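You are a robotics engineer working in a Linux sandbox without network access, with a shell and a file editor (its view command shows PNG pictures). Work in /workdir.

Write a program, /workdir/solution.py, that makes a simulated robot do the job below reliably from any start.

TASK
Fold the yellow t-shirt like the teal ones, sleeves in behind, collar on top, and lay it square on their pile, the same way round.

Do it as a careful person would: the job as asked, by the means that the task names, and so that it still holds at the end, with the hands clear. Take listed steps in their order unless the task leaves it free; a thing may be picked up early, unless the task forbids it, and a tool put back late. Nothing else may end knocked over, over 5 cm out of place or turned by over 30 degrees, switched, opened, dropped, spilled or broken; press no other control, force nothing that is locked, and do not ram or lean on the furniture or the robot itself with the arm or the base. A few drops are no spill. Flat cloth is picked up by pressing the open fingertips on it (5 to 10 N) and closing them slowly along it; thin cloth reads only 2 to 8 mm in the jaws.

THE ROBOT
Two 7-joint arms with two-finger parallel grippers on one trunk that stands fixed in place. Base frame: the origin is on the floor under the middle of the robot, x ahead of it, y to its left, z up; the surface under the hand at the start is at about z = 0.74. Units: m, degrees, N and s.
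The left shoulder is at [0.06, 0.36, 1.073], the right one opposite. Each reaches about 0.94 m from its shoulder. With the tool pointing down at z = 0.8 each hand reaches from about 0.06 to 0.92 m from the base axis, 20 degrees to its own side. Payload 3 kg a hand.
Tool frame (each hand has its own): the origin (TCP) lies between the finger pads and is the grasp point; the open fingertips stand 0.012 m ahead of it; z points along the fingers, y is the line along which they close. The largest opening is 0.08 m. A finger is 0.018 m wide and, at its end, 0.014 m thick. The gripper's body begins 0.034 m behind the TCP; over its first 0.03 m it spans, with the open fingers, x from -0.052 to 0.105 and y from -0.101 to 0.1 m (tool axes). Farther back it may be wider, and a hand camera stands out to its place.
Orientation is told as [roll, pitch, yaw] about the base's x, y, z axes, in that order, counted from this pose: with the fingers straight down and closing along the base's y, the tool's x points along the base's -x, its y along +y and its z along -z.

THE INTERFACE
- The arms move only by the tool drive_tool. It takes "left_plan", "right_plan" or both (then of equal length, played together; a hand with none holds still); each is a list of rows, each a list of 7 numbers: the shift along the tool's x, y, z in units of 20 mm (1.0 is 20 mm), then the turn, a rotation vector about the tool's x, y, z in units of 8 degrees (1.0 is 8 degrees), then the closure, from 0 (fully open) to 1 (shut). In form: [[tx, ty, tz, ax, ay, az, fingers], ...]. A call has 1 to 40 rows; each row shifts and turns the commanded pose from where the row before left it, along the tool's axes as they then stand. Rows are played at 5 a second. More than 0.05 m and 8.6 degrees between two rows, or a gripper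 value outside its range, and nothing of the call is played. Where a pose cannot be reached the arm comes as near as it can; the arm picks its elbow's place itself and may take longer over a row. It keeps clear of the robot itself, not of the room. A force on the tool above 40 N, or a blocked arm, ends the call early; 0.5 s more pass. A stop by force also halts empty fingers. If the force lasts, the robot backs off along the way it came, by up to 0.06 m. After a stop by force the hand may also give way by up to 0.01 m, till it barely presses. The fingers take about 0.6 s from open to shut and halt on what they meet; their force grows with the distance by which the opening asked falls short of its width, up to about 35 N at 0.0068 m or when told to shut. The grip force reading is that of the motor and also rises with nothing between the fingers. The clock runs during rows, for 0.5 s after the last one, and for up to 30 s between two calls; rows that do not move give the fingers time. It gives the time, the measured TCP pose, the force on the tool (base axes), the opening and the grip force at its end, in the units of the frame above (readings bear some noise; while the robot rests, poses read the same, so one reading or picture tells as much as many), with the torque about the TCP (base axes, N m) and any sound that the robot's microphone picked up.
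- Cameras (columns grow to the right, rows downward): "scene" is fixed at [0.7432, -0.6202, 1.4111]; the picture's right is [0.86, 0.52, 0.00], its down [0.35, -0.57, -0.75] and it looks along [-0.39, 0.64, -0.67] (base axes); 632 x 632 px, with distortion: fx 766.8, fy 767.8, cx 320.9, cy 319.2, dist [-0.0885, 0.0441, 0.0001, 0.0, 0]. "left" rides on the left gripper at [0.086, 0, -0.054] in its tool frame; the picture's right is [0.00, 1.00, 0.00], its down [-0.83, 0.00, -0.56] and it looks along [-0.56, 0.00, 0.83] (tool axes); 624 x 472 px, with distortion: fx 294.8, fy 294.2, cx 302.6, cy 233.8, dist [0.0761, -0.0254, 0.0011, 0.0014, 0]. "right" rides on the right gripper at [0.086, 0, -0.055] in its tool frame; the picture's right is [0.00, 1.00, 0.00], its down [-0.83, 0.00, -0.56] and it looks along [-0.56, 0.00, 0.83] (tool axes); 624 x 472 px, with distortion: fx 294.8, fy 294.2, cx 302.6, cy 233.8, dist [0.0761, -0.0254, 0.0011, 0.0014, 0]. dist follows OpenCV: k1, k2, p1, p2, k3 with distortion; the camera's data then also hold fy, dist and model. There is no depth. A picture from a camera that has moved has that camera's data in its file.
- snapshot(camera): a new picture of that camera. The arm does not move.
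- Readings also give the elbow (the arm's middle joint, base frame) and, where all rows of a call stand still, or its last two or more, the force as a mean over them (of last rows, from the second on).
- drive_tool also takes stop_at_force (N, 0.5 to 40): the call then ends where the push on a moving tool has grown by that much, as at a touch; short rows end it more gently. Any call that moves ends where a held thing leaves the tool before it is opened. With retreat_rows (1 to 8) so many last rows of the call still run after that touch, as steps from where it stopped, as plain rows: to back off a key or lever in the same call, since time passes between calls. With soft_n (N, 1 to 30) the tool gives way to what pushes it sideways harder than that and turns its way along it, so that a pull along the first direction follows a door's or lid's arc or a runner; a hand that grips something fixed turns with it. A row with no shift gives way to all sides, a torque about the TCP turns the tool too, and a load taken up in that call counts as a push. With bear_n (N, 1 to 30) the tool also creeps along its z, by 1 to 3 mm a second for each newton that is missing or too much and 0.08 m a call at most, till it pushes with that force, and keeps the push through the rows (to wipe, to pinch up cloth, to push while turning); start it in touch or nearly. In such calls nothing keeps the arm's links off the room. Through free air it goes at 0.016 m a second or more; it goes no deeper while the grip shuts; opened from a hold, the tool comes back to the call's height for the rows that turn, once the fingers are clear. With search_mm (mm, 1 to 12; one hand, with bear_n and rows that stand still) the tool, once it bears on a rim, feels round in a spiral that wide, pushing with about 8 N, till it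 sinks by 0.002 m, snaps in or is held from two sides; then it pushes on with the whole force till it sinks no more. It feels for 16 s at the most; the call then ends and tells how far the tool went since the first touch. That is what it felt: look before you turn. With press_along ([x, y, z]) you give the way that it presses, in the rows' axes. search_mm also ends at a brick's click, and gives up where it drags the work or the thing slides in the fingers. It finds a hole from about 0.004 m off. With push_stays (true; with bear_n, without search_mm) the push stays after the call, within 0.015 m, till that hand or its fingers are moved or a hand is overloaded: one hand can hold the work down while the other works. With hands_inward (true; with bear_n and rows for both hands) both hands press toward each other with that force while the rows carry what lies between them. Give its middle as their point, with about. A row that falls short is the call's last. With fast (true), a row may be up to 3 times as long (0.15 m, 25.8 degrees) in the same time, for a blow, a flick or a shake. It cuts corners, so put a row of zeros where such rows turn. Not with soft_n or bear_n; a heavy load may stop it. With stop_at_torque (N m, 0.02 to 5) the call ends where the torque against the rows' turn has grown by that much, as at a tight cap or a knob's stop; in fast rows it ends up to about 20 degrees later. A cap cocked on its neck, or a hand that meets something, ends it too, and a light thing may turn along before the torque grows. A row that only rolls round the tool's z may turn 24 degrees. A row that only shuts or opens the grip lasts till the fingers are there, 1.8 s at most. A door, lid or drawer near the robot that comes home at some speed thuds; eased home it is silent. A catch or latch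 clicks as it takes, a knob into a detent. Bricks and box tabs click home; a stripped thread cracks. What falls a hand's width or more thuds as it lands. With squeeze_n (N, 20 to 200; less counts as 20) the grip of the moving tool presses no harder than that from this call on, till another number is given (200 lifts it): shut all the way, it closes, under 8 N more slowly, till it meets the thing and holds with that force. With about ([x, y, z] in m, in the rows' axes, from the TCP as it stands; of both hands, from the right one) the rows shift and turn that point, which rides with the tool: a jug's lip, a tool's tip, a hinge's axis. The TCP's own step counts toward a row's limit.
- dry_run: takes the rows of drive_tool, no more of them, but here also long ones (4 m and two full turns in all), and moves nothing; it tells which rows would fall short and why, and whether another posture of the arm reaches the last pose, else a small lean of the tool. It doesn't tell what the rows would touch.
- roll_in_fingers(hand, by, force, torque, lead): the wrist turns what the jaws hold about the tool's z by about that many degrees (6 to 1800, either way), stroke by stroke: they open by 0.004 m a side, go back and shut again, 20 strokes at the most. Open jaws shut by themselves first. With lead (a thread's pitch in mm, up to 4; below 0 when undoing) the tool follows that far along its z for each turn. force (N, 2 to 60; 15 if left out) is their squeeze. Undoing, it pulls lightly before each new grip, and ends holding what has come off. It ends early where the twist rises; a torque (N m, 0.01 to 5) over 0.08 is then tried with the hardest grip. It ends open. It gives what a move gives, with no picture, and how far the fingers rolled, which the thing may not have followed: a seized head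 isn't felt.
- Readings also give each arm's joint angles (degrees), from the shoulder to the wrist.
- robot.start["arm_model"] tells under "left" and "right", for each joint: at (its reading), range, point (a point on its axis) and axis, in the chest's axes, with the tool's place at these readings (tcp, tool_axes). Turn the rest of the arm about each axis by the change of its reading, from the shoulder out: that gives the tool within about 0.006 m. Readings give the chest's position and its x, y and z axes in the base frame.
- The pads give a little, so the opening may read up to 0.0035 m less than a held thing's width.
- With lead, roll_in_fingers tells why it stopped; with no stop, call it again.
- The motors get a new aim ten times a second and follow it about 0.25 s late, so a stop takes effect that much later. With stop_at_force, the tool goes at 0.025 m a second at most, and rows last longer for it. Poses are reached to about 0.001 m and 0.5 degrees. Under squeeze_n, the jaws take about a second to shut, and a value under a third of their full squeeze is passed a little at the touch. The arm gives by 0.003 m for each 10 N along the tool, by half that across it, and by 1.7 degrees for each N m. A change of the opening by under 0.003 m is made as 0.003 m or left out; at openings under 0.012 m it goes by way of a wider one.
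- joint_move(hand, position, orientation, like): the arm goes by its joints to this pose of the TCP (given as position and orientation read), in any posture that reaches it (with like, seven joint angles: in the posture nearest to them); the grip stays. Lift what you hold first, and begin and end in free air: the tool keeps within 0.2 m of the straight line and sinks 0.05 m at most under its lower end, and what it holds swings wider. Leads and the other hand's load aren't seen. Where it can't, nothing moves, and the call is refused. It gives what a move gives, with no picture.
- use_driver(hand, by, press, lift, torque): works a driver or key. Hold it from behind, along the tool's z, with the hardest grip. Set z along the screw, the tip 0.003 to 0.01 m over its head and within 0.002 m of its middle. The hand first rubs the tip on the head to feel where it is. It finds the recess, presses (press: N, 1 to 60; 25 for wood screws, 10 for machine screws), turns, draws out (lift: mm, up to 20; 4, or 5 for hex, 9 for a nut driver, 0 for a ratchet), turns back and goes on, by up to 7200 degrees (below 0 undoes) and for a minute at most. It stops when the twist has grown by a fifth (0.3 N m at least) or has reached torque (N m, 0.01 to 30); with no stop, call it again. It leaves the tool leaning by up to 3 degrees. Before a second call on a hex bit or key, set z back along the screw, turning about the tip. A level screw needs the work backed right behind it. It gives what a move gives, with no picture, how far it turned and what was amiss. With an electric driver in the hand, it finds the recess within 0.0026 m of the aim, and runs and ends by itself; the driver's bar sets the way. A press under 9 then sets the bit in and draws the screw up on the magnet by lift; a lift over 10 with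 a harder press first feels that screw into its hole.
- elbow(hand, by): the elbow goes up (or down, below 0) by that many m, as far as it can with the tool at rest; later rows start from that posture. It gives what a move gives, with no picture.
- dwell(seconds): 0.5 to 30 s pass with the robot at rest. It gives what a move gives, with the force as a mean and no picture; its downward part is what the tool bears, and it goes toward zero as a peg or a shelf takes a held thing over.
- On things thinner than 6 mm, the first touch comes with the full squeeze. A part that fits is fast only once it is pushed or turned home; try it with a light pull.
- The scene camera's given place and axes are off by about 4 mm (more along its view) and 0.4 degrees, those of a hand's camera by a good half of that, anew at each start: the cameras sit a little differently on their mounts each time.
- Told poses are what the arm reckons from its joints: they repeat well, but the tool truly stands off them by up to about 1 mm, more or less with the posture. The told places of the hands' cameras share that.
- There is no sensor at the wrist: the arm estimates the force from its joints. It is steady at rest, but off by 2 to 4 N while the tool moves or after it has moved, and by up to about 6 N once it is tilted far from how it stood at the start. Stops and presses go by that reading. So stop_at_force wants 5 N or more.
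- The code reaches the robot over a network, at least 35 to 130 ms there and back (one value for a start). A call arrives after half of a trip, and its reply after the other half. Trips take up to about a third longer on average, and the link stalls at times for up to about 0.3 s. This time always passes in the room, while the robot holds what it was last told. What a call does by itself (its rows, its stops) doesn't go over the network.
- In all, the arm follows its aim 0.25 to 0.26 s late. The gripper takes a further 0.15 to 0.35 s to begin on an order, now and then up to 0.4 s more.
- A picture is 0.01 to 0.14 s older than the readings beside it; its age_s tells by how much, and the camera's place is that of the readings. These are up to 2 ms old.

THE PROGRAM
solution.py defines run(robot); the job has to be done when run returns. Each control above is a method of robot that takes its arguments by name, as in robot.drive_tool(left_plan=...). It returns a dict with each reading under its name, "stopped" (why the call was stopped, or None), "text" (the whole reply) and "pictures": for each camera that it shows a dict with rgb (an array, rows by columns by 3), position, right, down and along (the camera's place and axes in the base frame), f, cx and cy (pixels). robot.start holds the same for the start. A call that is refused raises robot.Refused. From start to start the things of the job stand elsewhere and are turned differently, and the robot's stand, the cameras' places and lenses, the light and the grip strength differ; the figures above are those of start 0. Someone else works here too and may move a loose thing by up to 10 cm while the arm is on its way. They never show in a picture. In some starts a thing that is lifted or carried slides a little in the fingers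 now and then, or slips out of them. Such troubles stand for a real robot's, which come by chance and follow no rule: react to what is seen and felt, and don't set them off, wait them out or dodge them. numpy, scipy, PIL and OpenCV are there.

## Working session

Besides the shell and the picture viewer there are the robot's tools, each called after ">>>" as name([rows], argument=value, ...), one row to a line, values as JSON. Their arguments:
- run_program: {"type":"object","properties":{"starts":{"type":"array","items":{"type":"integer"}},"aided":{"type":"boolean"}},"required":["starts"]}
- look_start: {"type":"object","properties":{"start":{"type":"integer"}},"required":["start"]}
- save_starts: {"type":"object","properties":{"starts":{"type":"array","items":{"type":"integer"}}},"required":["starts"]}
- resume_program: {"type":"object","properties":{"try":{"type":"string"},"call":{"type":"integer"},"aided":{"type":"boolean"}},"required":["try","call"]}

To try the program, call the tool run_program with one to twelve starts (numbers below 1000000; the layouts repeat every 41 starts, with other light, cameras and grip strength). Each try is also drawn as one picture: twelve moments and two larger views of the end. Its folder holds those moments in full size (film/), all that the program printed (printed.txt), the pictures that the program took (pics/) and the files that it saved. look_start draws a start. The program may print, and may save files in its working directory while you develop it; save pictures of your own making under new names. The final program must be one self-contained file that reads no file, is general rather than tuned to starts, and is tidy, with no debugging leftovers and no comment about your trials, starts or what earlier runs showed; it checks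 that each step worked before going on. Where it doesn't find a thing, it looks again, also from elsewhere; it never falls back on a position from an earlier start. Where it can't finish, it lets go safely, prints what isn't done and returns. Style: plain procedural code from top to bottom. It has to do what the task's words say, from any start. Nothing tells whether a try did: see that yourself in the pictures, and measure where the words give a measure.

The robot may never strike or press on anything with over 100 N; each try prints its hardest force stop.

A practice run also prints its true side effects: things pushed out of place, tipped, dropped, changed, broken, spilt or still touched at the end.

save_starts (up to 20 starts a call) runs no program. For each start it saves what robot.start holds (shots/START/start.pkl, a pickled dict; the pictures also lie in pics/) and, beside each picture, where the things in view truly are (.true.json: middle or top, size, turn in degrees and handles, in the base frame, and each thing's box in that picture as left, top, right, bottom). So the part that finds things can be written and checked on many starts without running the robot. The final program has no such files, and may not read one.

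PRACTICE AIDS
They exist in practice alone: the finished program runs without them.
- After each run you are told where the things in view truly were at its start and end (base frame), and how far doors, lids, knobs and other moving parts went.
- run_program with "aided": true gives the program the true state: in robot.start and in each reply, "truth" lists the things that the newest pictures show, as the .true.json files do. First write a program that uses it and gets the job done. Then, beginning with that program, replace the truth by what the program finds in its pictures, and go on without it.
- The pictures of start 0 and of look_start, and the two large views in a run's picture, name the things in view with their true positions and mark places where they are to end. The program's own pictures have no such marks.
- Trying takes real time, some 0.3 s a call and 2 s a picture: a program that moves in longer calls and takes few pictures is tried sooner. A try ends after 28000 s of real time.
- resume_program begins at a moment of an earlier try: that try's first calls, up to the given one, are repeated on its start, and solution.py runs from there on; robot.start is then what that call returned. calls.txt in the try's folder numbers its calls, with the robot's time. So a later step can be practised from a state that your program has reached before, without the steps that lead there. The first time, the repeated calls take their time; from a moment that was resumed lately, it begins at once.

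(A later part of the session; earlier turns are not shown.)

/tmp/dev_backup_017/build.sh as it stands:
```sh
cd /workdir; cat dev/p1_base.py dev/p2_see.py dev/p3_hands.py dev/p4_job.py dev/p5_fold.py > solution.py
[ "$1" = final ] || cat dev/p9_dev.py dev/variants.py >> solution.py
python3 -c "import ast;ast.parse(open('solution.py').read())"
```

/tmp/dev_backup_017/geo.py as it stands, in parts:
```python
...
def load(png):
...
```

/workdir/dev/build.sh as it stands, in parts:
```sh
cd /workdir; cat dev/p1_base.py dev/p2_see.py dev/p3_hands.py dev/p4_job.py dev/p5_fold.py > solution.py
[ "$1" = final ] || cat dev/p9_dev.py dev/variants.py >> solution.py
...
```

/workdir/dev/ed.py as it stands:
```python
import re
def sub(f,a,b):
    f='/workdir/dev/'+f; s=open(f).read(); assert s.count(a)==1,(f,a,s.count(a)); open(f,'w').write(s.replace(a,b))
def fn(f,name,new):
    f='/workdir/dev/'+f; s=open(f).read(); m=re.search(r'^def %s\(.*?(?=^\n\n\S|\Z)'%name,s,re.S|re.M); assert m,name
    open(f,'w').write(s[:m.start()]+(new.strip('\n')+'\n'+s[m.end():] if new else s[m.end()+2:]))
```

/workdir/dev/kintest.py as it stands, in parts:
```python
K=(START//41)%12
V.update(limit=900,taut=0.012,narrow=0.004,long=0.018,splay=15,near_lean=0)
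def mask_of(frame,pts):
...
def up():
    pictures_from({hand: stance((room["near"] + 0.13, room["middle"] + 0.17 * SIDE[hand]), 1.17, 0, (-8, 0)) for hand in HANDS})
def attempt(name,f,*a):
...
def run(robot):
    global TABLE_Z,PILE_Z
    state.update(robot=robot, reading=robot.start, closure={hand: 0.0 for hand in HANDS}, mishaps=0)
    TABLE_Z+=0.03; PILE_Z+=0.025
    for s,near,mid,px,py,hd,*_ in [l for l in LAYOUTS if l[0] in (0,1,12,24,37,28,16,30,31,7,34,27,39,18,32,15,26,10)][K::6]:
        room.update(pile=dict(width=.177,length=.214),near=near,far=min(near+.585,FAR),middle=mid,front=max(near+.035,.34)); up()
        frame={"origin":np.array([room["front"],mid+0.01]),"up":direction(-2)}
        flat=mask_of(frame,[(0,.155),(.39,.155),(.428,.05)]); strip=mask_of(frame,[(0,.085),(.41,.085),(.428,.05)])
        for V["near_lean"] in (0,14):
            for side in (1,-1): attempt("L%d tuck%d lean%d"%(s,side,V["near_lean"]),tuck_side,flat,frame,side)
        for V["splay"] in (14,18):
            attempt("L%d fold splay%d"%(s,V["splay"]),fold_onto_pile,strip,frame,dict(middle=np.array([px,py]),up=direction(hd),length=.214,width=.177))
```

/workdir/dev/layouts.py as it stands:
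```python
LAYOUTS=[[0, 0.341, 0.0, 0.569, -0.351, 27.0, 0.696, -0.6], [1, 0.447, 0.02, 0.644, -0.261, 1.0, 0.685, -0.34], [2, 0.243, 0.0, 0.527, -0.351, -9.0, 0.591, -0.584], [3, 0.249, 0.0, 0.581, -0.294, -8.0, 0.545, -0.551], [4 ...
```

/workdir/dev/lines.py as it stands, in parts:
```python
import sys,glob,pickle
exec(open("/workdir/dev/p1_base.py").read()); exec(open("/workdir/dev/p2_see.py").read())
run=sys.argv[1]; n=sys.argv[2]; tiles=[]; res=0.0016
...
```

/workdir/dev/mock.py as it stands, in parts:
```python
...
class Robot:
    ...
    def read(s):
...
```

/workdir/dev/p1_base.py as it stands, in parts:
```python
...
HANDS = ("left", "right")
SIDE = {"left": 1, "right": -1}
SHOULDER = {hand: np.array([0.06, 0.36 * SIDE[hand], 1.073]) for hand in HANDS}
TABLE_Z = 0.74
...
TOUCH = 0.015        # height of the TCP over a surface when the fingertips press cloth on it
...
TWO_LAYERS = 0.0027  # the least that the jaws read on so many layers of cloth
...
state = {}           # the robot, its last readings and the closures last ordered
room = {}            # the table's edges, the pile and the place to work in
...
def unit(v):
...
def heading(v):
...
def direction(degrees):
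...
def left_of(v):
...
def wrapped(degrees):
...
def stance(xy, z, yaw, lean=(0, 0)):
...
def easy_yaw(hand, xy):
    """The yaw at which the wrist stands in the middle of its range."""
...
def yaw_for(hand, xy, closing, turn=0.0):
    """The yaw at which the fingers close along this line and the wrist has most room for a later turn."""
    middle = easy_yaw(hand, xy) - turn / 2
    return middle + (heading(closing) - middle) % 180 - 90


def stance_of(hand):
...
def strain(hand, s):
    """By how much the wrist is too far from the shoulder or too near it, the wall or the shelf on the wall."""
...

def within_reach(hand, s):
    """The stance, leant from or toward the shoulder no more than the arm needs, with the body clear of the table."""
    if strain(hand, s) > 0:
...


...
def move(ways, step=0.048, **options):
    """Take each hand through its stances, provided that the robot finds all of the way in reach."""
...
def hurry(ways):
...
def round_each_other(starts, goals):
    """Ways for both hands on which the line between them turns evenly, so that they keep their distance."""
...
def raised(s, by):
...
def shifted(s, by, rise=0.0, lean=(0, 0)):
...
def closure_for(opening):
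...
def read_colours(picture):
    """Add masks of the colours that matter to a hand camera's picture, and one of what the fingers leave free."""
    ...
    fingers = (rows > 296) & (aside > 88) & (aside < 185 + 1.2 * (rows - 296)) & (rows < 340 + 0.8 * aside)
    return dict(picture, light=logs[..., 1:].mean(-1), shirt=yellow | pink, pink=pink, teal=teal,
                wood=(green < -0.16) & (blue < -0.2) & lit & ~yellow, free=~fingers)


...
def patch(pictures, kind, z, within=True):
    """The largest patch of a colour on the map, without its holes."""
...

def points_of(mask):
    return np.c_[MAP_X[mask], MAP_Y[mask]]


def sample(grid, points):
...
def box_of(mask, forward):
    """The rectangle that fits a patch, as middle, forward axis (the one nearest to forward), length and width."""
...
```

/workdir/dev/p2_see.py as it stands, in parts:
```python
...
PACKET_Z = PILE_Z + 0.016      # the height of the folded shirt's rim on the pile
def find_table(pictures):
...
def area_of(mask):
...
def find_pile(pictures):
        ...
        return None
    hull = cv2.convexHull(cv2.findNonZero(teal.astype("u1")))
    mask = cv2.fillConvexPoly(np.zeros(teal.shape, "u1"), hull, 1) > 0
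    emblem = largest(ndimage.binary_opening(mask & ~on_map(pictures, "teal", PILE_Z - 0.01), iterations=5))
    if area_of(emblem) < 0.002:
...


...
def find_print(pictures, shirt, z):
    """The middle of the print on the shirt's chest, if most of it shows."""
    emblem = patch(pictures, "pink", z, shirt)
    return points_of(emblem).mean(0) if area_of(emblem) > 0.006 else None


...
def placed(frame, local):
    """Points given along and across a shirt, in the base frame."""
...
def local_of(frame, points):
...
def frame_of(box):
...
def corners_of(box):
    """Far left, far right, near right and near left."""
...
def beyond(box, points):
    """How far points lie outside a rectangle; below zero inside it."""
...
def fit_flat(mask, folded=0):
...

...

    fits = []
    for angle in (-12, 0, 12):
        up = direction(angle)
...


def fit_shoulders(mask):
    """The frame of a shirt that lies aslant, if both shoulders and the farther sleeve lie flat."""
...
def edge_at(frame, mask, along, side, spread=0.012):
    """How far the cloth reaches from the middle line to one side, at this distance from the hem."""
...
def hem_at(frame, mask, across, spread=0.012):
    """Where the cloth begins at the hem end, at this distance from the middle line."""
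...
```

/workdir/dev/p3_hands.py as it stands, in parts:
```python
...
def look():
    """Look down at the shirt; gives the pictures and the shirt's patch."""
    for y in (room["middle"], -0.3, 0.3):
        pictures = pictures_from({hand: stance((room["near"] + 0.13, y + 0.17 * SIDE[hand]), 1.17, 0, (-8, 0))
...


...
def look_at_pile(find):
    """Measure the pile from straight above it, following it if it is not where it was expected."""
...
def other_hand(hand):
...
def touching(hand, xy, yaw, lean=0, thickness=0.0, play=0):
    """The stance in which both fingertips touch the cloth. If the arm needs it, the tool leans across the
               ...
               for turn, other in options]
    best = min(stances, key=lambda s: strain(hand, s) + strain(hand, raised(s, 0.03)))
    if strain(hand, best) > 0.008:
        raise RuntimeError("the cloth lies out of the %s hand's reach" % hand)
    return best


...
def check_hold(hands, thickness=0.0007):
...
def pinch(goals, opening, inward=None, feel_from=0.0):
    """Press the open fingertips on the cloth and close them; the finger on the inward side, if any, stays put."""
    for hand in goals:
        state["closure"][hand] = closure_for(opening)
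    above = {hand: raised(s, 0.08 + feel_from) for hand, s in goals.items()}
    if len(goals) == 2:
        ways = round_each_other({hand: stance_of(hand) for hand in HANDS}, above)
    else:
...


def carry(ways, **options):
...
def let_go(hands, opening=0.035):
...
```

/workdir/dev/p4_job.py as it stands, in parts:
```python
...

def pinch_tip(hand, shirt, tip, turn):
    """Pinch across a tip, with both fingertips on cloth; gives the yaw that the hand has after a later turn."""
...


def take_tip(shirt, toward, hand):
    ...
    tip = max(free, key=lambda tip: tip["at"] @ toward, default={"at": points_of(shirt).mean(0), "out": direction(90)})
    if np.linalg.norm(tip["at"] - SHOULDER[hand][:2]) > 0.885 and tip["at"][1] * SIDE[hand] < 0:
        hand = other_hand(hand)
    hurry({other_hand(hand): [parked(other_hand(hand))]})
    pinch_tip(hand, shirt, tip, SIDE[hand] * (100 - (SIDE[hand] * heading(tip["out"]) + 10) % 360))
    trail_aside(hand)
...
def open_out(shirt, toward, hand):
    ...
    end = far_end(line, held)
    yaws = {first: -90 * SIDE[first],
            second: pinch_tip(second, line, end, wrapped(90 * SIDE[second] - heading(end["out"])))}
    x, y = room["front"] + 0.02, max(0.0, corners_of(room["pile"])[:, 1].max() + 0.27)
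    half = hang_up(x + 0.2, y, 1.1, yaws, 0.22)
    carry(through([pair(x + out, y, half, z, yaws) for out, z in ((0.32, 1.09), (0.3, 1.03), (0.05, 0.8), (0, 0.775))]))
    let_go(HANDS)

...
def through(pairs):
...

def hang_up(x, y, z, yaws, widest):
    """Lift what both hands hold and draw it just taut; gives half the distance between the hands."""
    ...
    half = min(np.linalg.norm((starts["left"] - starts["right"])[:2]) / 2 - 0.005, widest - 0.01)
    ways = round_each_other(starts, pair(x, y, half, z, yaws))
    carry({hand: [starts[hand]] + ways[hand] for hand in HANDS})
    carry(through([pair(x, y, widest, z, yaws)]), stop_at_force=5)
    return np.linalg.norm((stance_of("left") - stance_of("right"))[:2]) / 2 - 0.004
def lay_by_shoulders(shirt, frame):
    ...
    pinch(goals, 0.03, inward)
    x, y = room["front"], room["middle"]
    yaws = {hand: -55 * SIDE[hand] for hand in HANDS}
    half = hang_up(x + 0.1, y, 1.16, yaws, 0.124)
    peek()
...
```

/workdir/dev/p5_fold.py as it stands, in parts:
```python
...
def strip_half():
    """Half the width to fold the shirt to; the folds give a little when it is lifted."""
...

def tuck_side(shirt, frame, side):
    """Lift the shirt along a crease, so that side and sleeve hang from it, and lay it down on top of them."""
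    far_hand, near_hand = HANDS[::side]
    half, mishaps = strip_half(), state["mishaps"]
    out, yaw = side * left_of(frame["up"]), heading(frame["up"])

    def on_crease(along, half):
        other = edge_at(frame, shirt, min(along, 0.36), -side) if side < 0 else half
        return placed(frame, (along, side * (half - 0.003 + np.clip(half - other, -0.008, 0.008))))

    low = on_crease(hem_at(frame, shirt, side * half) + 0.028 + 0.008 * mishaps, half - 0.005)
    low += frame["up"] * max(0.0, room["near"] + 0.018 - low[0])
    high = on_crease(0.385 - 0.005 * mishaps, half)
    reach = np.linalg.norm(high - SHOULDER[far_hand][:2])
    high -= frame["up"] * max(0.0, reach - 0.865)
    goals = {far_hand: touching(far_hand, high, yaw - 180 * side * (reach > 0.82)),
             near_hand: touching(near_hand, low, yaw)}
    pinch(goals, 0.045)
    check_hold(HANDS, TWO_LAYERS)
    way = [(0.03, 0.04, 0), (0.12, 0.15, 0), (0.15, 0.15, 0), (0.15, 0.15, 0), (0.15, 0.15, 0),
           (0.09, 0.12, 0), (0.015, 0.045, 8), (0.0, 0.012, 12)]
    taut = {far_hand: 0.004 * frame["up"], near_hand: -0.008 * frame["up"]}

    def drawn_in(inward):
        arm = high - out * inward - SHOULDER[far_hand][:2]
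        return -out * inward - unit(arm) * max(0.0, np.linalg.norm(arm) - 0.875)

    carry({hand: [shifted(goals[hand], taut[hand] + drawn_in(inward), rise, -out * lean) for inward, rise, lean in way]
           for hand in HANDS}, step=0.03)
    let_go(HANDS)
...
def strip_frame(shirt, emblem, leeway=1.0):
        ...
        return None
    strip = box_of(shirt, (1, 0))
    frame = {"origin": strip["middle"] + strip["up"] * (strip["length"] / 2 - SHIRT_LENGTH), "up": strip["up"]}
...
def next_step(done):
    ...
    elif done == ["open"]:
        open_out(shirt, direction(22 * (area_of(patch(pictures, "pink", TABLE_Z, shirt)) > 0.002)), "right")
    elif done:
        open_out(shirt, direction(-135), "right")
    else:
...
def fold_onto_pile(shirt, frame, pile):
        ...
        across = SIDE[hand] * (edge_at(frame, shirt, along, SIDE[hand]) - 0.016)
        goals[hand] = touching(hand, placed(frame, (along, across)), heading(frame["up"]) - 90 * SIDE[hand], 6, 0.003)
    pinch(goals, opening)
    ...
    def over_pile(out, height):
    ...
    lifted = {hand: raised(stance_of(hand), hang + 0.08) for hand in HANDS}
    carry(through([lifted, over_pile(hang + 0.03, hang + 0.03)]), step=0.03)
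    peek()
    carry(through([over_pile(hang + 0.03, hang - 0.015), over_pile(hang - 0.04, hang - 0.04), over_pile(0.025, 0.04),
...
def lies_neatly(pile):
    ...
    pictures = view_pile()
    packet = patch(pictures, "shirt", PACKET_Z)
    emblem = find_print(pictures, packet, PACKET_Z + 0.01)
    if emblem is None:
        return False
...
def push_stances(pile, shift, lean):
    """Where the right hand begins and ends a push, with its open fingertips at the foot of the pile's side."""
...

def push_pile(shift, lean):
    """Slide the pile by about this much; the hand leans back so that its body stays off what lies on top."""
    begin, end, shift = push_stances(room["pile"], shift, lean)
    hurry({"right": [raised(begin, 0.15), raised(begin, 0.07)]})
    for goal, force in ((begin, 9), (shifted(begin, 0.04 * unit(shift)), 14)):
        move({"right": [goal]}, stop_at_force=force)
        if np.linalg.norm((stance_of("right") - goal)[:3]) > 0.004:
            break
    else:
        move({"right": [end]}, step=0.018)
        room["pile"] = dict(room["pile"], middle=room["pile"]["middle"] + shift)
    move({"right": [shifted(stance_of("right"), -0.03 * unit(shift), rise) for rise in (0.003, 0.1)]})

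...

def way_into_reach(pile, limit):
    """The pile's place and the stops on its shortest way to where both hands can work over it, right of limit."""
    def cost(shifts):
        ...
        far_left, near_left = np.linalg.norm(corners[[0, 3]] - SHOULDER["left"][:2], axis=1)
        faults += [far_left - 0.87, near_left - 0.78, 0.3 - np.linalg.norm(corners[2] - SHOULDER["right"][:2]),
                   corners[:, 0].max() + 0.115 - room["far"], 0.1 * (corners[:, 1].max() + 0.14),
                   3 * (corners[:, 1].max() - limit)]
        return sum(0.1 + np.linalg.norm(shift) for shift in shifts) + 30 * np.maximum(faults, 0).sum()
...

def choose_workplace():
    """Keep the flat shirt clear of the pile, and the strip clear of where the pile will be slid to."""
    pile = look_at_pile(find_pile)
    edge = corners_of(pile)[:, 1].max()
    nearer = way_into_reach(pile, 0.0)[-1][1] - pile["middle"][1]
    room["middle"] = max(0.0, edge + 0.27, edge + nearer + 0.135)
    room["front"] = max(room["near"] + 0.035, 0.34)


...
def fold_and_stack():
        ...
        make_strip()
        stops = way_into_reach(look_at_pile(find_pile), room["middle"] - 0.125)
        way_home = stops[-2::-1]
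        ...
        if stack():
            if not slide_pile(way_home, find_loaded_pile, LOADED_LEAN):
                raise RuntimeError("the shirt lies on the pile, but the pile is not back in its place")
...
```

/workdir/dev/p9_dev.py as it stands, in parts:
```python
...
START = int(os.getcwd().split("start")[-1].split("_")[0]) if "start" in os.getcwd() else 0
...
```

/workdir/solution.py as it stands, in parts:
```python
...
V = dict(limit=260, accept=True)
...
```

View /workdir/dev/o.png

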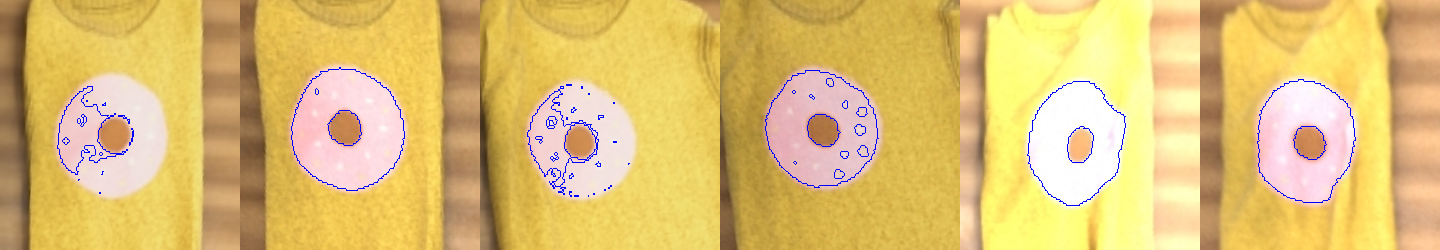

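```bash
cd /workdir && cp -r dev /tmp/dev_backup_022 && cat > /tmp/e.py <<'EOF'
exec(open('/workdir/dev/ed.py').read())
sub('p1_base.py','middle = easy_yaw(hand, xy) - turn / 2','middle = easy_yaw(hand, xy) - np.clip(turn / 2, -60, 60)')
sub('p1_base.py','shirt=yellow | pink, pink=pink, teal=teal,','shirt=yellow | pink, pale=blue > -0.22, teal=teal,')
sub('p1_base.py','''def points_of(mask):''','''def hull_of(mask):
    corners = cv2.convexHull(cv2.findNonZero(mask.astype("u1")))
    return cv2.fillConvexPoly(np.zeros(mask.shape, "u1"), corners, 1) > 0


def points_of(mask):''')
sub('p2_see.py','''    hull = cv2.convexHull(cv2.findNonZero(teal.astype("u1")))
    mask = cv2.fillConvexPoly(np.zeros(teal.shape, "u1"), hull, 1) > 0
''','''    mask = hull_of(teal)
''')
fn('p2_see.py','find_loaded_pile','''
def find_packet(pictures):
    """The patch of the folded shirt on the pile, with its print, which may reach to the fold."""
    packet = patch(pictures, "shirt", PACKET_Z)
    if area_of(packet) < 0.02:
        return None
    return ndimage.binary_fill_holes(packet | patch(pictures, "pale", PACKET_Z, hull_of(packet)))


def find_loaded_pile(pictures):
    """The pile's rectangle, told by the folded shirt that covers it and by how the pile lies under that."""
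    packet = find_packet(pictures)
    if packet is None:
        return None
    box, (offset, turn) = box_of(packet, room["pile"]["up"]), room["under"]
    return dict(room["pile"], middle=placed(frame_of(box), offset), up=direction(heading(box["up"]) + turn))
''')
sub('p1_base.py','pale=blue > -0.22,','pale=(blue > -0.22) & (green < 0.1),')
sub('p2_see.py','emblem = patch(pictures, "pink", z, shirt)','emblem = patch(pictures, "pale", z, shirt)')
sub('p2_see.py','for angle in (-12, 0, 12):','for angle in (-5, 10, 25, 40):')
sub('p5_fold.py','patch(pictures, "pink", TABLE_Z, shirt)','patch(pictures, "pale", TABLE_Z, shirt)')
sub('p5_fold.py','''    packet = patch(pictures, "shirt", PACKET_Z)
    emblem = find_print(pictures, packet, PACKET_Z + 0.01)
''','''    packet = find_packet(pictures)
    emblem = None if packet is None else find_print(pictures, packet, PACKET_Z + 0.01)
''')
sub('p3_hands.py','for y in (room["middle"], -0.3, 0.3):','for y in (0.05, -0.3, 0.3):')
sub('p3_hands.py','''    best = min(stances, key=lambda s: strain(hand, s) + strain(hand, raised(s, 0.03)))
    if strain(hand, best) > 0.008:
        raise RuntimeError("the cloth lies out of the %s hand's reach" % hand)
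    return best
''','''    return min(stances, key=lambda s: strain(hand, s) + strain(hand, raised(s, 0.03)))
''')
sub('p3_hands.py','''    for hand in goals:
        state["closure"][hand] = closure_for(opening)
''','''    for hand in goals:
        if not reaches(hand, goals[hand]):
            raise RuntimeError("the cloth lies out of the %s hand's reach" % hand)
        state["closure"][hand] = closure_for(opening)
''')
sub('p1_base.py','''def within_reach(''','''def reaches(hand, s):
    return strain(hand, s) <= 0.008


def within_reach(''')
fn('p4_job.py','pinch_tip','''
def grip_for(hand, shirt, tip, turn):
    """The stance and opening that put both fingertips on cloth across a tip and leave room for a later turn."""
    across, depth = left_of(tip["out"]), 0.02 + 0.012 * (state["mishaps"] % 3)
    line = tip["at"] - depth * tip["out"] + np.arange(-0.035, 0.035, 0.001)[:, None] * across
    cloth = line[(sample(shirt.astype("f"), line) > 0.5) | (np.arange(len(line)) == 35)]
    spot, opening = cloth.mean(0), np.clip(len(cloth) * 0.001 - 0.012, 0.018, 0.04)
    return touching(hand, spot, yaw_for(hand, spot, across, turn), thickness=0.003, play=60), opening


def pinch_tip(hand, goal, opening):
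    pinch({hand: goal}, opening, feel_from=0.07 if beyond(room["pile"], goal[:2]) < 0.04 else 0.02)
''')
sub('p4_job.py','''    if np.linalg.norm(tip["at"] - SHOULDER[hand][:2]) > 0.885 and tip["at"][1] * SIDE[hand] < 0:
        hand = other_hand(hand)
''','''    grips = {h: grip_for(h, shirt, tip, SIDE[h] * (100 - (SIDE[h] * heading(tip["out"]) + 10) % 360)) for h in HANDS}
    if not reaches(hand, grips[hand][0]):
        hand = other_hand(hand)
''')
sub('p4_job.py','''    pinch_tip(hand, shirt, tip, SIDE[hand] * (100 - (SIDE[hand] * heading(tip["out"]) + 10) % 360))''','''    pinch_tip(hand, *grips[hand])''')
sub('p4_job.py','''    yaws = {first: -90 * SIDE[first],
            second: pinch_tip(second, line, end, wrapped(90 * SIDE[second] - heading(end["out"])))}
    x, y = room["front"] + 0.02, max(0.0, corners_of(room["pile"])[:, 1].max() + 0.27)
    half = hang_up(x + 0.2, y, 1.1, yaws, 0.22)
    carry(through([pair(x + out, y, half, z, yaws) for out, z in ((0.32, 1.09), (0.3, 1.03), (0.05, 0.8), (0, 0.775))]))
''','''    turn = wrapped(90 * SIDE[second] - heading(end["out"]))
    goal, opening = grip_for(second, line, end, turn)
    pinch_tip(second, goal, opening)
    yaws = {first: -90 * SIDE[first], second: goal[3] + turn}
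    place = {"origin": np.array([room["front"] + 0.02, room["middle"]]), "up": direction(0)}
    half = hang_up(place, 0.2, 1.1, yaws, 0.22)
    carry(through([pair(place, out, half, z, yaws) for out, z in ((0.32, 1.09), (0.3, 1.03), (0.05, 0.8), (0, 0.775))]))
''')
fn('p4_job.py','pair','''
def pair(frame, along, half, z, yaws):
    """Stances to both sides of a frame's middle line."""
    return {hand: stance(placed(frame, (along, half * SIDE[hand])), z, heading(frame["up"]) + yaws[hand])
            for hand in HANDS}
''')
sub('p4_job.py','def hang_up(x, y, z,','def hang_up(frame, along, z,')
sub('p4_job.py','pair(x, y, half, z, yaws))','pair(frame, along, half, z, yaws))')
sub('p4_job.py','pair(x, y, widest, z, yaws)','pair(frame, along, widest, z, yaws)')
sub('p4_job.py','''    x, y = room["front"], room["middle"]
''','')
sub('p4_job.py','hang_up(x + 0.1, y, 1.16, yaws, 0.124)','hang_up(room["flat"], 0.11, 1.16, yaws, 0.124)')
sub('p4_job.py','''[pair(x + out, y, half, z, yaws) for out, z in
''','''[pair(room["flat"], out, half, z, yaws) for out, z in
''')
fn('p5_fold.py','tuck_side','''
def tuck_side(shirt, frame, side):
    """Lift the shirt along a crease, so that side and sleeve hang from it, and lay it down on top of them.
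    With the first side it is lifted clear and laid aslant, where the arms have room beside each other."""
    half, mishaps = strip_half(), state["mishaps"]

    def on_crease(along, half):
        other = edge_at(frame, shirt, min(along, 0.36), -side) if side < 0 else half
        return np.array([along, side * (half - 0.003 + np.clip(half - other, -0.008, 0.008))])

    def above(frame, inward, rise, lean=0):
        return {hand: stance(placed(frame, spots[hand] + (taut, -side * inward)), TABLE_Z + TOUCH + rise,
                             heading(frame["up"]), -side * lean * left_of(frame["up"]))
                for hand, taut in zip(HANDS, (0.004, -0.008))}

    spots = {"left": on_crease(0.385 - 0.005 * mishaps, half),
             "right": on_crease(hem_at(frame, shirt, side * half) + 0.028 + 0.008 * mishaps, half - 0.005)}
    spots["right"][0] += max(0.0, room["near"] + 0.018 - placed(frame, spots["right"])[0])
    pinch({hand: touching(hand, placed(frame, spots[hand]), heading(frame["up"])) for hand in HANDS}, 0.045)
    check_hold(HANDS, TWO_LAYERS)
    way = [above(frame, 0.03, 0.04), above(frame, 0.12, 0.15)]
    if side > 0:
        frame = room["strip"]
        way += [above(frame, 0.25, 0.34)] * 5 + [above(frame, 0.25, 0.26), above(frame, 0.15, 0.15)]
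    else:
        way += [above(frame, 0.15, 0.15)] * 3
    carry(through(way + [above(frame, 0.09, 0.12), above(frame, 0.015, 0.045, 8), above(frame, 0, 0.012, 12)]), step=0.03)
    let_go(HANDS)
''')
sub('p5_fold.py','box_of(shirt, (1, 0))','box_of(shirt, room["strip"]["up"])')
sub('p5_fold.py','direction(-135)','direction(-115)')
sub('p5_fold.py','- 90 * SIDE[hand], 6, 0.003)','- 90 * SIDE[hand], V["splay"], 0.003)')
sub('p5_fold.py','''    carry(through([lifted, over_pile(hang + 0.03, hang + 0.03)]), step=0.03)
''','''    ways = round_each_other(lifted, over_pile(hang + 0.03, hang + 0.03))
    carry({hand: [lifted[hand]] + ways[hand] for hand in HANDS}, step=0.03)
''')
fn('p5_fold.py','push_pile','''
def push_pile(shift, lean):
    """Slide the pile by about this much; the hand leans back so that its body stays off what lies on top."""
    begin, end, shift = push_stances(room["pile"], shift, lean)
    hurry({"right": [raised(begin, 0.15), raised(begin, 0.07)]})
    move({"right": [begin]}, stop_at_force=9)
    if stance_of("right")[2] < begin[2] + 0.004:
        move({"right": [end]}, step=0.018, stop_at_force=15)
        done = max(0.0, (stance_of("right")[:2] - end[:2] + shift) @ unit(shift))
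        room["pile"] = dict(room["pile"], middle=room["pile"]["middle"] + done * unit(shift))
    move({"right": [shifted(stance_of("right"), -0.03 * unit(shift), rise) for rise in (0.003, 0.1)]})
''')
sub('p5_fold.py','''def way_into_reach(pile, limit):
    """The pile's place and the stops on its shortest way to where both hands can work over it, right of limit."""''','''def way_into_reach(pile):
    """The pile's place and the stops on its shortest way to where both hands can work over it, beside the strip."""''')
sub('p5_fold.py','''room["far"], 0.1 * (corners[:, 1].max() + 0.14),
                   3 * (corners[:, 1].max() - limit)]''','''room["far"],
                   3 * (local_of(room["strip"], corners)[:, 1].max() + 0.12)]''')
fn('p5_fold.py','choose_workplace','''
def choose_workplace():
    """Places for the opened shirt, the flat shirt and the strip: in reach of both hands and clear of the pile."""
    edge, front = corners_of(look_at_pile(find_pile))[:, 1].max(), max(room["near"] + 0.035, 0.35)
    room.update(front=front, middle=max(0.0, edge + 0.27),
                flat={"origin": np.array([front - 0.018, max(-0.02, edge + 0.2)]), "up": direction(10)},
                strip={"origin": np.array([front, min(0.03, room["left"] - 0.36)]), "up": direction(V["slant"])})
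''')
sub('p5_fold.py','way_into_reach(look_at_pile(find_pile), room["middle"] - 0.125)','way_into_reach(look_at_pile(find_pile))')
EOF
python3 /tmp/e.py; cat > dev/t3.py <<'EOF'
import json,glob,pickle,time
exec(open('solution.py').read())
out=[]
for s in range(40):
    th=sum([json.load(open(f))['things'] for f in glob.glob(f'shots/{s}/pics/*.true.json')],[])
    t=[t for t in th if t['name'].startswith('fold')]
    if not t: continue
    t=max(t,key=lambda t:t['centre'][2]); c=np.array(t['centre'][:2]); up=direction(t['yaw']+90)
    st=pickle.load(open(f'shots/{s}/start.pkl','rb'))
    tb=find_table([read_colours(st['pictures'][h]) for h in HANDS]); room.update(tb); room['near']=tb['far']-.585
    p=dict(middle=c,up=up,length=.214,width=.177); look_at_pile=lambda f:p; choose_workplace(); w=way_into_reach(p)
    q=corners_of(dict(p,middle=w[-1]))
    print('%2d n%.2f l%.2f h%3.0f'%(s,room['near'],room['left'],t['yaw']+90),*np.round(w,2),'gap %.2f'%(-local_of(room['strip'],q)[:,1].max()-.085),np.linalg.norm(q[[0,3]]-SHOULDER['left'][:2],axis=1).round(2))
    out.append([s]+[round(float(x),3) for x in (room['near'],room['left'],*w[-1],t['yaw']+90,*c)])
open('dev/layouts.py','w').write('LAYOUTS=%r\n'%out)
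EOF
cat > dev/variants.py <<'EOF'
V.update(limit=320, narrow=0.004, long=0.018, first=((0,1),"right"), slant=40, splay=6)
EOF
sh dev/build.sh; python3 dev/t3.py | awk '$0~/gap 0.0/ || $2>"n0.42"'
```

```text
 1 n0.45 l0.52 h  1 [ 0.68 -0.34] [ 0.68 -0.2 ] gap 0.08 [0.87 0.7 ]
12 n0.45 l0.32 h 18 [ 0.67 -0.52] [ 0.61 -0.33] gap 0.09 [0.85 0.77]
19 n0.34 l0.31 h-27 [ 0.55 -0.66] [ 0.67 -0.41] [ 0.5  -0.32] gap 0.08 [0.87 0.68]
27 n0.46 l0.52 h-21 [ 0.72 -0.35] [ 0.6 -0.3] [ 0.65 -0.17] gap 0.04 [0.87 0.67]
28 n0.40 l0.32 h-26 [ 0.58 -0.57] [ 0.7  -0.34] [ 0.56 -0.27] gap 0.03 [0.87 0.67]
30 n0.44 l0.52 h 15 [ 0.65 -0.31] gap 0.16 [0.87 0.77]
34 n0.44 l0.47 h 19 [ 0.67 -0.46] [ 0.63 -0.33] gap 0.16 [0.86 0.77]
39 n0.44 l0.52 h 12 [ 0.8  -0.44] [ 0.74 -0.15] gap 0.09 [0.86 0.71]
```

```bash
cd /workdir && cat > /tmp/e.py <<'EOF'
exec(open('/workdir/dev/ed.py').read())
s=open('/workdir/dev/kintest.py').read()
s=s[:s.index('    for s,near,mid')]+'''    for s,near,left,px,py,hd,ox,oy in [l for l in LAYOUTS if l[0] in (0,1,12,24,37,28,16,30,31,7,34,27,39,18,19,15,26,10)][K::6]:
        room.update(pile=dict(width=.177,length=.214,middle=np.array([ox,oy]),up=direction(hd)),near=near,far=min(near+.585,FAR),left=left); choose_workplace(); up()
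        flat=mask_of(room["flat"],[(0,.155),(.39,.155),(.428,.05)]); strip=mask_of(room["strip"],[(0,.085),(.41,.085),(.428,.05)])
        for sg in (1,-1):
            tri={"origin":np.array([room["front"]-0.075,room["middle"]-sg*0.13]),"up":direction(41*sg)}
            attempt("L%d lay%d"%(s,sg),lay_by_shoulders,mask_of(tri,[(0,.155),(.393,.132),(.428,.05)]),tri)
        attempt("L%d tuck1"%s,tuck_side,flat,room["flat"],1)
        attempt("L%d tuck2"%s,tuck_side,strip,room["strip"],-1)
        for V["splay"] in (6,12):
            attempt("L%d fold splay%d"%(s,V["splay"]),fold_onto_pile,strip,room["strip"],dict(middle=np.array([px,py]),up=direction(hd),length=.214,width=.177))
def look_at_pile(f): return room["pile"]
'''
s=s.replace('room["middle"] + 0.17','0.05 + 0.17').replace('near_lean=0','slant=40')
open('/workdir/dev/kintest.py','w').write(s)
EOF
python3 /tmp/e.py; python3 - <<'EOF'
import pickle,glob
exec(open('/workdir/dev/p1_base.py').read()); exec(open('/workdir/dev/p2_see.py').read())
for f in ['1/l02','12/l04','30/l02','30/l08','39/l04','5/l03','7/l04']:
    pics,T,rm,did=pickle.load(open('/workdir/runs/022_start%s.pkl'%f,'rb')); pics=[read_colours(p) for p in pics]; fr=fit_shoulders(patch(pics,'shirt',.746)); print(f,(fr['origin']-[rm['front'],rm['middle']]).round(3),round(heading(fr['up'])),placed(fr,[(.378,.12),(.378,-.12)]).round(3).tolist())
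EOF
```

```text
1/l02 [-0.086 -0.167] 39 [[0.611, 0.187], [0.764, 0.002]]
12/l04 [-0.092 -0.124] 41 [[0.6, 0.214], [0.757, 0.033]]
30/l02 [-0.085  0.151] -40 [[0.765, 0.076], [0.61, -0.107]]
30/l08 [-0.074 -0.153] 40 [[0.622, 0.259], [0.776, 0.075]]
39/l04 [-0.114  0.053] -41 [[0.733, -0.026], [0.576, -0.208]]
5/l03 [-0.113  0.106] -36 [[0.602, -0.022], [0.46, -0.215]]
7/l04 [-0.07  -0.165] 42 [[0.516, 0.175], [0.675, -0.004]]
```

```bash
cd /workdir && sed -i 's/-sg\*0.13/-sg*0.14/' dev/kintest.py && (echo "FAR=1.03"; cat dev/layouts.py dev/kintest.py) > dev/variants.py && sh dev/build.sh && python3 dev/mock.py 53 006_start11/survey | grep "RESULT" | tail -8
```

```text
148.5 RESULT L18 fold splay6 ok 0
166.4 RESULT L18 fold splay12 ok 0
181.1 RESULT L30 lay1 ok 0
193.9 RESULT L30 lay-1 ok 0
206.3 RESULT L30 tuck1 ok 0
215.7 RESULT L30 tuck2 ok 0
231.2 RESULT L30 fold splay6 ok 0
247.3 RESULT L30 fold splay12 ok 0
```

>>> run_program(starts=[12,53,94,135,176,217], aided=true)

```text
start 12: the program ran to its end; ended at 314 s after 175 calls; force stops 0; side effects: none; picture: runs/023_start12/film.png
truly, at the start (base frame, m): yellow t-shirt middle [0.746, -0.176, 0.766], its own corners (two of the hem, then the upper outer ends) [[0.765, -0.18, 0.741], [0.723, -0.127, 0.741], [0.697, -0.094, 0.745], [0.822, -0.24, 0.741]], the middle of its top edge [0.731, -0.062, 0.741], 24% lying open; folded t-shirt middle [0.672, -0.52, 0.771], turned -72.0 degrees; folded t-shirt middle [0.681, -0.509, 0.75], turned -75.0 degrees
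truly, at the end (base frame, m): yellow t-shirt middle [0.752, -0.174, 0.763], its own corners (two of the hem, then the upper outer ends) [[0.765, -0.18, 0.741], [0.723, -0.127, 0.741], [0.696, -0.094, 0.746], [0.822, -0.241, 0.741]], the middle of its top edge [0.757, -0.043, 0.742], 25% lying open

start 53: the program ran to its end; ended at 308 s after 174 calls; force stops 0; side effects: none; picture: runs/023_start53/film.png
truly, at the start (base frame, m): yellow t-shirt middle [0.746, -0.176, 0.766], its own corners (two of the hem, then the upper outer ends) [[0.765, -0.18, 0.741], [0.723, -0.127, 0.741], [0.697, -0.094, 0.745], [0.822, -0.24, 0.741]], the middle of its top edge [0.731, -0.062, 0.741], 24% lying open; folded t-shirt middle [0.672, -0.52, 0.771], turned -72.0 degrees; folded t-shirt middle [0.681, -0.509, 0.75], turned -75.0 degrees
truly, at the end (base frame, m): yellow t-shirt middle [0.748, -0.175, 0.764], its own corners (two of the hem, then the upper outer ends) [[0.765, -0.18, 0.741], [0.723, -0.127, 0.741], [0.697, -0.094, 0.746], [0.822, -0.24, 0.741]], the middle of its top edge [0.739, -0.055, 0.742], 24% lying open

start 94: the program ran to its end; ended at 302 s after 172 calls; force stops 0; side effects: none; picture: runs/023_start94/film.png
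truly, at the start (base frame, m): yellow t-shirt middle [0.746, -0.176, 0.766], its own corners (two of the hem, then the upper outer ends) [[0.765, -0.18, 0.741], [0.723, -0.127, 0.741], [0.697, -0.094, 0.745], [0.822, -0.24, 0.741]], the middle of its top edge [0.731, -0.062, 0.741], 24% lying open; folded t-shirt middle [0.672, -0.52, 0.771], turned -72.0 degrees; folded t-shirt middle [0.681, -0.509, 0.75], turned -75.0 degrees
truly, at the end (base frame, m): yellow t-shirt middle [0.752, -0.173, 0.763], its own corners (two of the hem, then the upper outer ends) [[0.765, -0.18, 0.741], [0.723, -0.127, 0.741], [0.697, -0.094, 0.746], [0.822, -0.241, 0.741]], the middle of its top edge [0.757, -0.046, 0.744], 25% lying open

start 135: the program ran to its end; ended at 317 s after 172 calls; force stops 0; side effects: none; picture: runs/023_start135/film.png
truly, at the start (base frame, m): yellow t-shirt middle [0.746, -0.176, 0.766], its own corners (two of the hem, then the upper outer ends) [[0.765, -0.18, 0.741], [0.723, -0.127, 0.741], [0.697, -0.094, 0.745], [0.822, -0.24, 0.741]], the middle of its top edge [0.731, -0.062, 0.741], 24% lying open; folded t-shirt middle [0.672, -0.52, 0.771], turned -72.0 degrees; folded t-shirt middle [0.681, -0.509, 0.75], turned -75.0 degrees
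truly, at the end (base frame, m): yellow t-shirt middle [0.748, -0.175, 0.765], its own corners (two of the hem, then the upper outer ends) [[0.765, -0.18, 0.741], [0.723, -0.127, 0.741], [0.697, -0.094, 0.746], [0.821, -0.24, 0.741]], the middle of its top edge [0.736, -0.054, 0.742], 24% lying open

start 176: the program ran to its end; ended at 314 s after 173 calls; force stops 0; side effects: none; picture: runs/023_start176/film.png
truly, at the start (base frame, m): yellow t-shirt middle [0.746, -0.176, 0.766], its own corners (two of the hem, then the upper outer ends) [[0.765, -0.18, 0.741], [0.723, -0.127, 0.741], [0.697, -0.094, 0.745], [0.822, -0.24, 0.741]], the middle of its top edge [0.731, -0.062, 0.741], 24% lying open; folded t-shirt middle [0.672, -0.52, 0.771], turned -72.0 degrees; folded t-shirt middle [0.681, -0.509, 0.75], turned -75.0 degrees
truly, at the end (base frame, m): yellow t-shirt middle [0.753, -0.174, 0.763], its own corners (two of the hem, then the upper outer ends) [[0.765, -0.18, 0.741], [0.723, -0.127, 0.741], [0.697, -0.093, 0.746], [0.822, -0.242, 0.741]], the middle of its top edge [0.758, -0.041, 0.742], 25% lying open

start 217: the program ran to its end; ended at 301 s after 170 calls; force stops 0; side effects: none; picture: runs/023_start217/film.png
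truly, at the start (base frame, m): yellow t-shirt middle [0.746, -0.176, 0.766], its own corners (two of the hem, then the upper outer ends) [[0.765, -0.18, 0.741], [0.723, -0.127, 0.741], [0.697, -0.094, 0.745], [0.822, -0.24, 0.741]], the middle of its top edge [0.731, -0.062, 0.741], 24% lying open; folded t-shirt middle [0.672, -0.52, 0.771], turned -72.0 degrees; folded t-shirt middle [0.681, -0.509, 0.75], turned -75.0 degrees
truly, at the end (base frame, m): yellow t-shirt middle [0.751, -0.173, 0.763], its own corners (two of the hem, then the upper outer ends) [[0.765, -0.18, 0.741], [0.723, -0.127, 0.741], [0.696, -0.094, 0.746], [0.821, -0.24, 0.741]], the middle of its top edge [0.744, -0.044, 0.742], 25% lying open
```

```bash
cd /workdir && grep -h RESULT runs/023_*/log.txt | grep -v "ok 0$" | cut -c1-200; echo; grep -h RESULT runs/023_*/log.txt | wc -l; grep -h REGAIN runs/023_*/log.txt | wc -l;  grep -h REGAIN runs/023_*/log.txt | grep -c True; grep -h "out of reach" runs/023_*/log.txt | head -8 | cut -c1-320
```

```text
201.5 RESULT L26 fold splay12 stopped in row 3 (left hand): the arm was blocked (arm near the other arm); the commanded pose is now the measured one 0

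108
22
22
```

```bash
cd /workdir && grep -h -B5 -A3 "RESULT L26 fold splay12" runs/023_*/log.txt | cut -c1-250; python3 -c "
exec(open('dev/layouts.py').read()); import numpy as np
for s,n,l,x,y,h,*o in LAYOUTS:
    u=np.array([np.cos(np.radians(h)),np.sin(np.radians(h))]); r=np.array([x,y])-.088*u+.069*np.array([u[1],-u[0]]); d=r-[.06,-.36]
    if h>14: print(s,h,x,y,round(90-h+np.degrees(np.arctan2(d[1],d[0]))),round(np.linalg.norm(d),2),end=' | ')
"
```

```text
187.7 == fold_onto_pile
190.5     10 fast l [0.456 0.138 0.794] [-50.   8.  -9.] w54.8 F[-0.  0.  2.] r [0.543 0.033 0.794] [130.  -8.   9.] w55.0 F[-1.  1.  2.] 
196.1     24 l [ 0.504 -0.245  1.055] [-56.   9. -13.] w54.8 F[-1.  1.  0.] r [ 0.58  -0.359  1.056] [124.  -9.  13.] w55.0 F[-0.  0.  2.] 
199.8     15 l [ 0.31  -0.377  0.834] [-56.   9. -13.] w54.8 F[0. 1. 2.] r [ 0.387 -0.49   0.833] [124.  -9.  13.] w55.0 F[1. 1. 1.] 
201.5     3 l [ 0.306 -0.374  0.85 ] [-56.   9. -14.] w49.7 F[-2.  0.  1.] r [ 0.389 -0.493  0.848] [124.  -9.  13.] w49.9 F[0. 2. 1.] stopped in row 3 (left hand): the arm was blocked (arm near the other arm); the commanded pose is now the measured 
201.5 RESULT L26 fold splay12 stopped in row 3 (left hand): the arm was blocked (arm near the other arm); the commanded pose is now the measured one 0
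205.0     8 fast l [0.378 0.219 1.169] [-0. -8.  0.] w79.6 F[ 1. -1.  0.] r [ 0.377 -0.122  1.168] [ 0. -8.  0.] w80.1 F[-0.  0.  1.] 
207.9 REGAIN right [-0.0481, -0.273, 1.369] [0.0071, -0.3879, 1.3938] 2.9 True [31.5, -25.2, 2.7, 128.5, 5.8, 83.2, 32.8] None
210.1     3 fast l [0.475 0.221 1.171] [ 0. -8. -0.] w79.6 F[0. 0. 0.] r [ 0.476 -0.12   1.17 ] [-0. -8. -0.] w80.1 F[-1. -0.  1.] 
0 27.0 0.569 -0.351 52 0.47 | 6 22.0 0.514 -0.379 52 0.41 | 7 29.0 0.566 -0.345 50 0.47 | 8 21.0 0.575 -0.345 59 0.46 | 10 16.0 0.714 -0.215 79 0.59 | 12 18.0 0.61 -0.33 65 0.49 | 13 23.0 0.525 -0.366 53 0.42 | 15 33.0 0.586 -0.318 50 0.49 | 17 17.0 0.582 -0.345 63 0.46 | 23 21.0 0.526 -0.382 53 0.43 | 26 34.0 0.422 -0.384 34 0.35 | 30 15.0 0.651 -0.306 71 0.53 | 32 22.0 0.546 -0.376 53 0.44 | 34 19.0 0.627 -0.328 64 0.51 | 38 22.0 0.603 -0.309 63 0.49 | 
```

```bash
cd /workdir && cat > /tmp/e.py <<'EOF'
exec(open('/workdir/dev/ed.py').read())
sub('p5_fold.py','''        faults += [far_left - 0.87, near_left - 0.78, 0.3 - np.linalg.norm(corners[2] - SHOULDER["right"][:2]),
                   corners[:, 0].max() + 0.115 - room["far"],
                   3 * (local_of(room["strip"], corners)[:, 1].max() + 0.12)]''','''        right_arm = corners[2] - SHOULDER["right"][:2]
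        faults += [far_left - 0.87, near_left - 0.78, 0.3 - np.linalg.norm(right_arm),
                   0.001 * (heading(pile["up"]) - heading(right_arm) - 45), corners[:, 0].max() + 0.115 - room["far"],
                   3 * (local_of(room["strip"], corners)[:, 1].max() + 0.12)]''')
sub('p5_fold.py','V["splay"]','8')
EOF
python3 /tmp/e.py; cat > dev/variants.py <<'EOF'
STARTS=[1,12,27,39,30,28,7,15,17,26,19,10]; K=STARTS.index(START) if START in STARTS else 0
V.update(limit=380, narrow=0.004, long=0.02, first=((0,1),"right"), slant=40)
EOF
sh dev/build.sh; python3 dev/t3.py | grep "^26\|^ 7\|^15\|^ 0"; python3 dev/mock.py 12 006_start11/{survey,l0} 016_start28/l01 022_start17/{l02,l03,l04,l05} | grep -v "^[0-9.]*     " | cut -c1-160 | head -30
```

```text
 0 n0.34 l0.32 h 27 [ 0.7 -0.6] [ 0.57 -0.35] gap 0.16 [0.81 0.78]
 7 n0.35 l0.47 h 29 [ 0.66 -0.52] [ 0.57 -0.35] gap 0.21 [0.8  0.77]
15 n0.39 l0.48 h 33 [ 0.62 -0.48] [ 0.67 -0.45] [ 0.59 -0.32] gap 0.18 [0.79 0.77]
26 n0.25 l0.32 h 34 [ 0.44 -0.52] [ 0.54 -0.45] [ 0.43 -0.28] gap 0.05 [0.65 0.67]
Not done: the shirt would not lie neatly on the pile
4.3 LOOK 0 []
4.3 area 0.0348 None []
4.3 == open_out
38.2 LOOK 1 []
38.2 strip [ 5.368  0.531 15.07   7.538] 0.3924
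38.2 area 0.0913 [0.467 0.01 ] ['open']
38.2 flat 1 [0.991 1.182 0.406 8.253 9.336] [ 0.267 -0.007]
38.2 flat 0 [2.835 4.033 3.295 5.962 0.   ] [0.236 0.053]
38.2 == lay_by_shoulders
54.3 REGAIN right [0.06, -0.26, 1.39] [0.06, -0.26, 1.39] 0.0 False [0, 0, 0, 0, 0, 0, 0] None
54.3 LOOK 2 []
54.3 strip [0.068 0.34  6.53  5.648] 0.3095
54.3 area 0.1326 [0.603 0.007] ['open', 'shoulders']
54.3 flat 1 [0.555 0.449 0.151 0.163 5.715] [0.262 0.002]
54.3 flat 0 [0.605 0.495 0.236 0.06  0.   ] [0.263 0.004]
54.3 == tuck_side
71.4 LOOK 3 []
71.4 strip [0.262 2.198 2.254 5.013] 0.2432
71.4 area 0.1059 [0.606 0.023] ['open', 'shoulders', 'tuck']
71.4 flat 1 [0.425 0.25  0.3   0.412 0.313] [0.263 0.005]
71.4 == tuck_side
85.1 LOOK 4 []
85.1 strip [0.208 0.195 0.396 0.286] 0.1734
86.6 == push_pile
96.0 == push_pile
105.4 == push_pile
114.8 == push_pile
125.7 LOOK 5 []
125.7 strip [0.208 0.195 0.396 0.286] 0.1734
```

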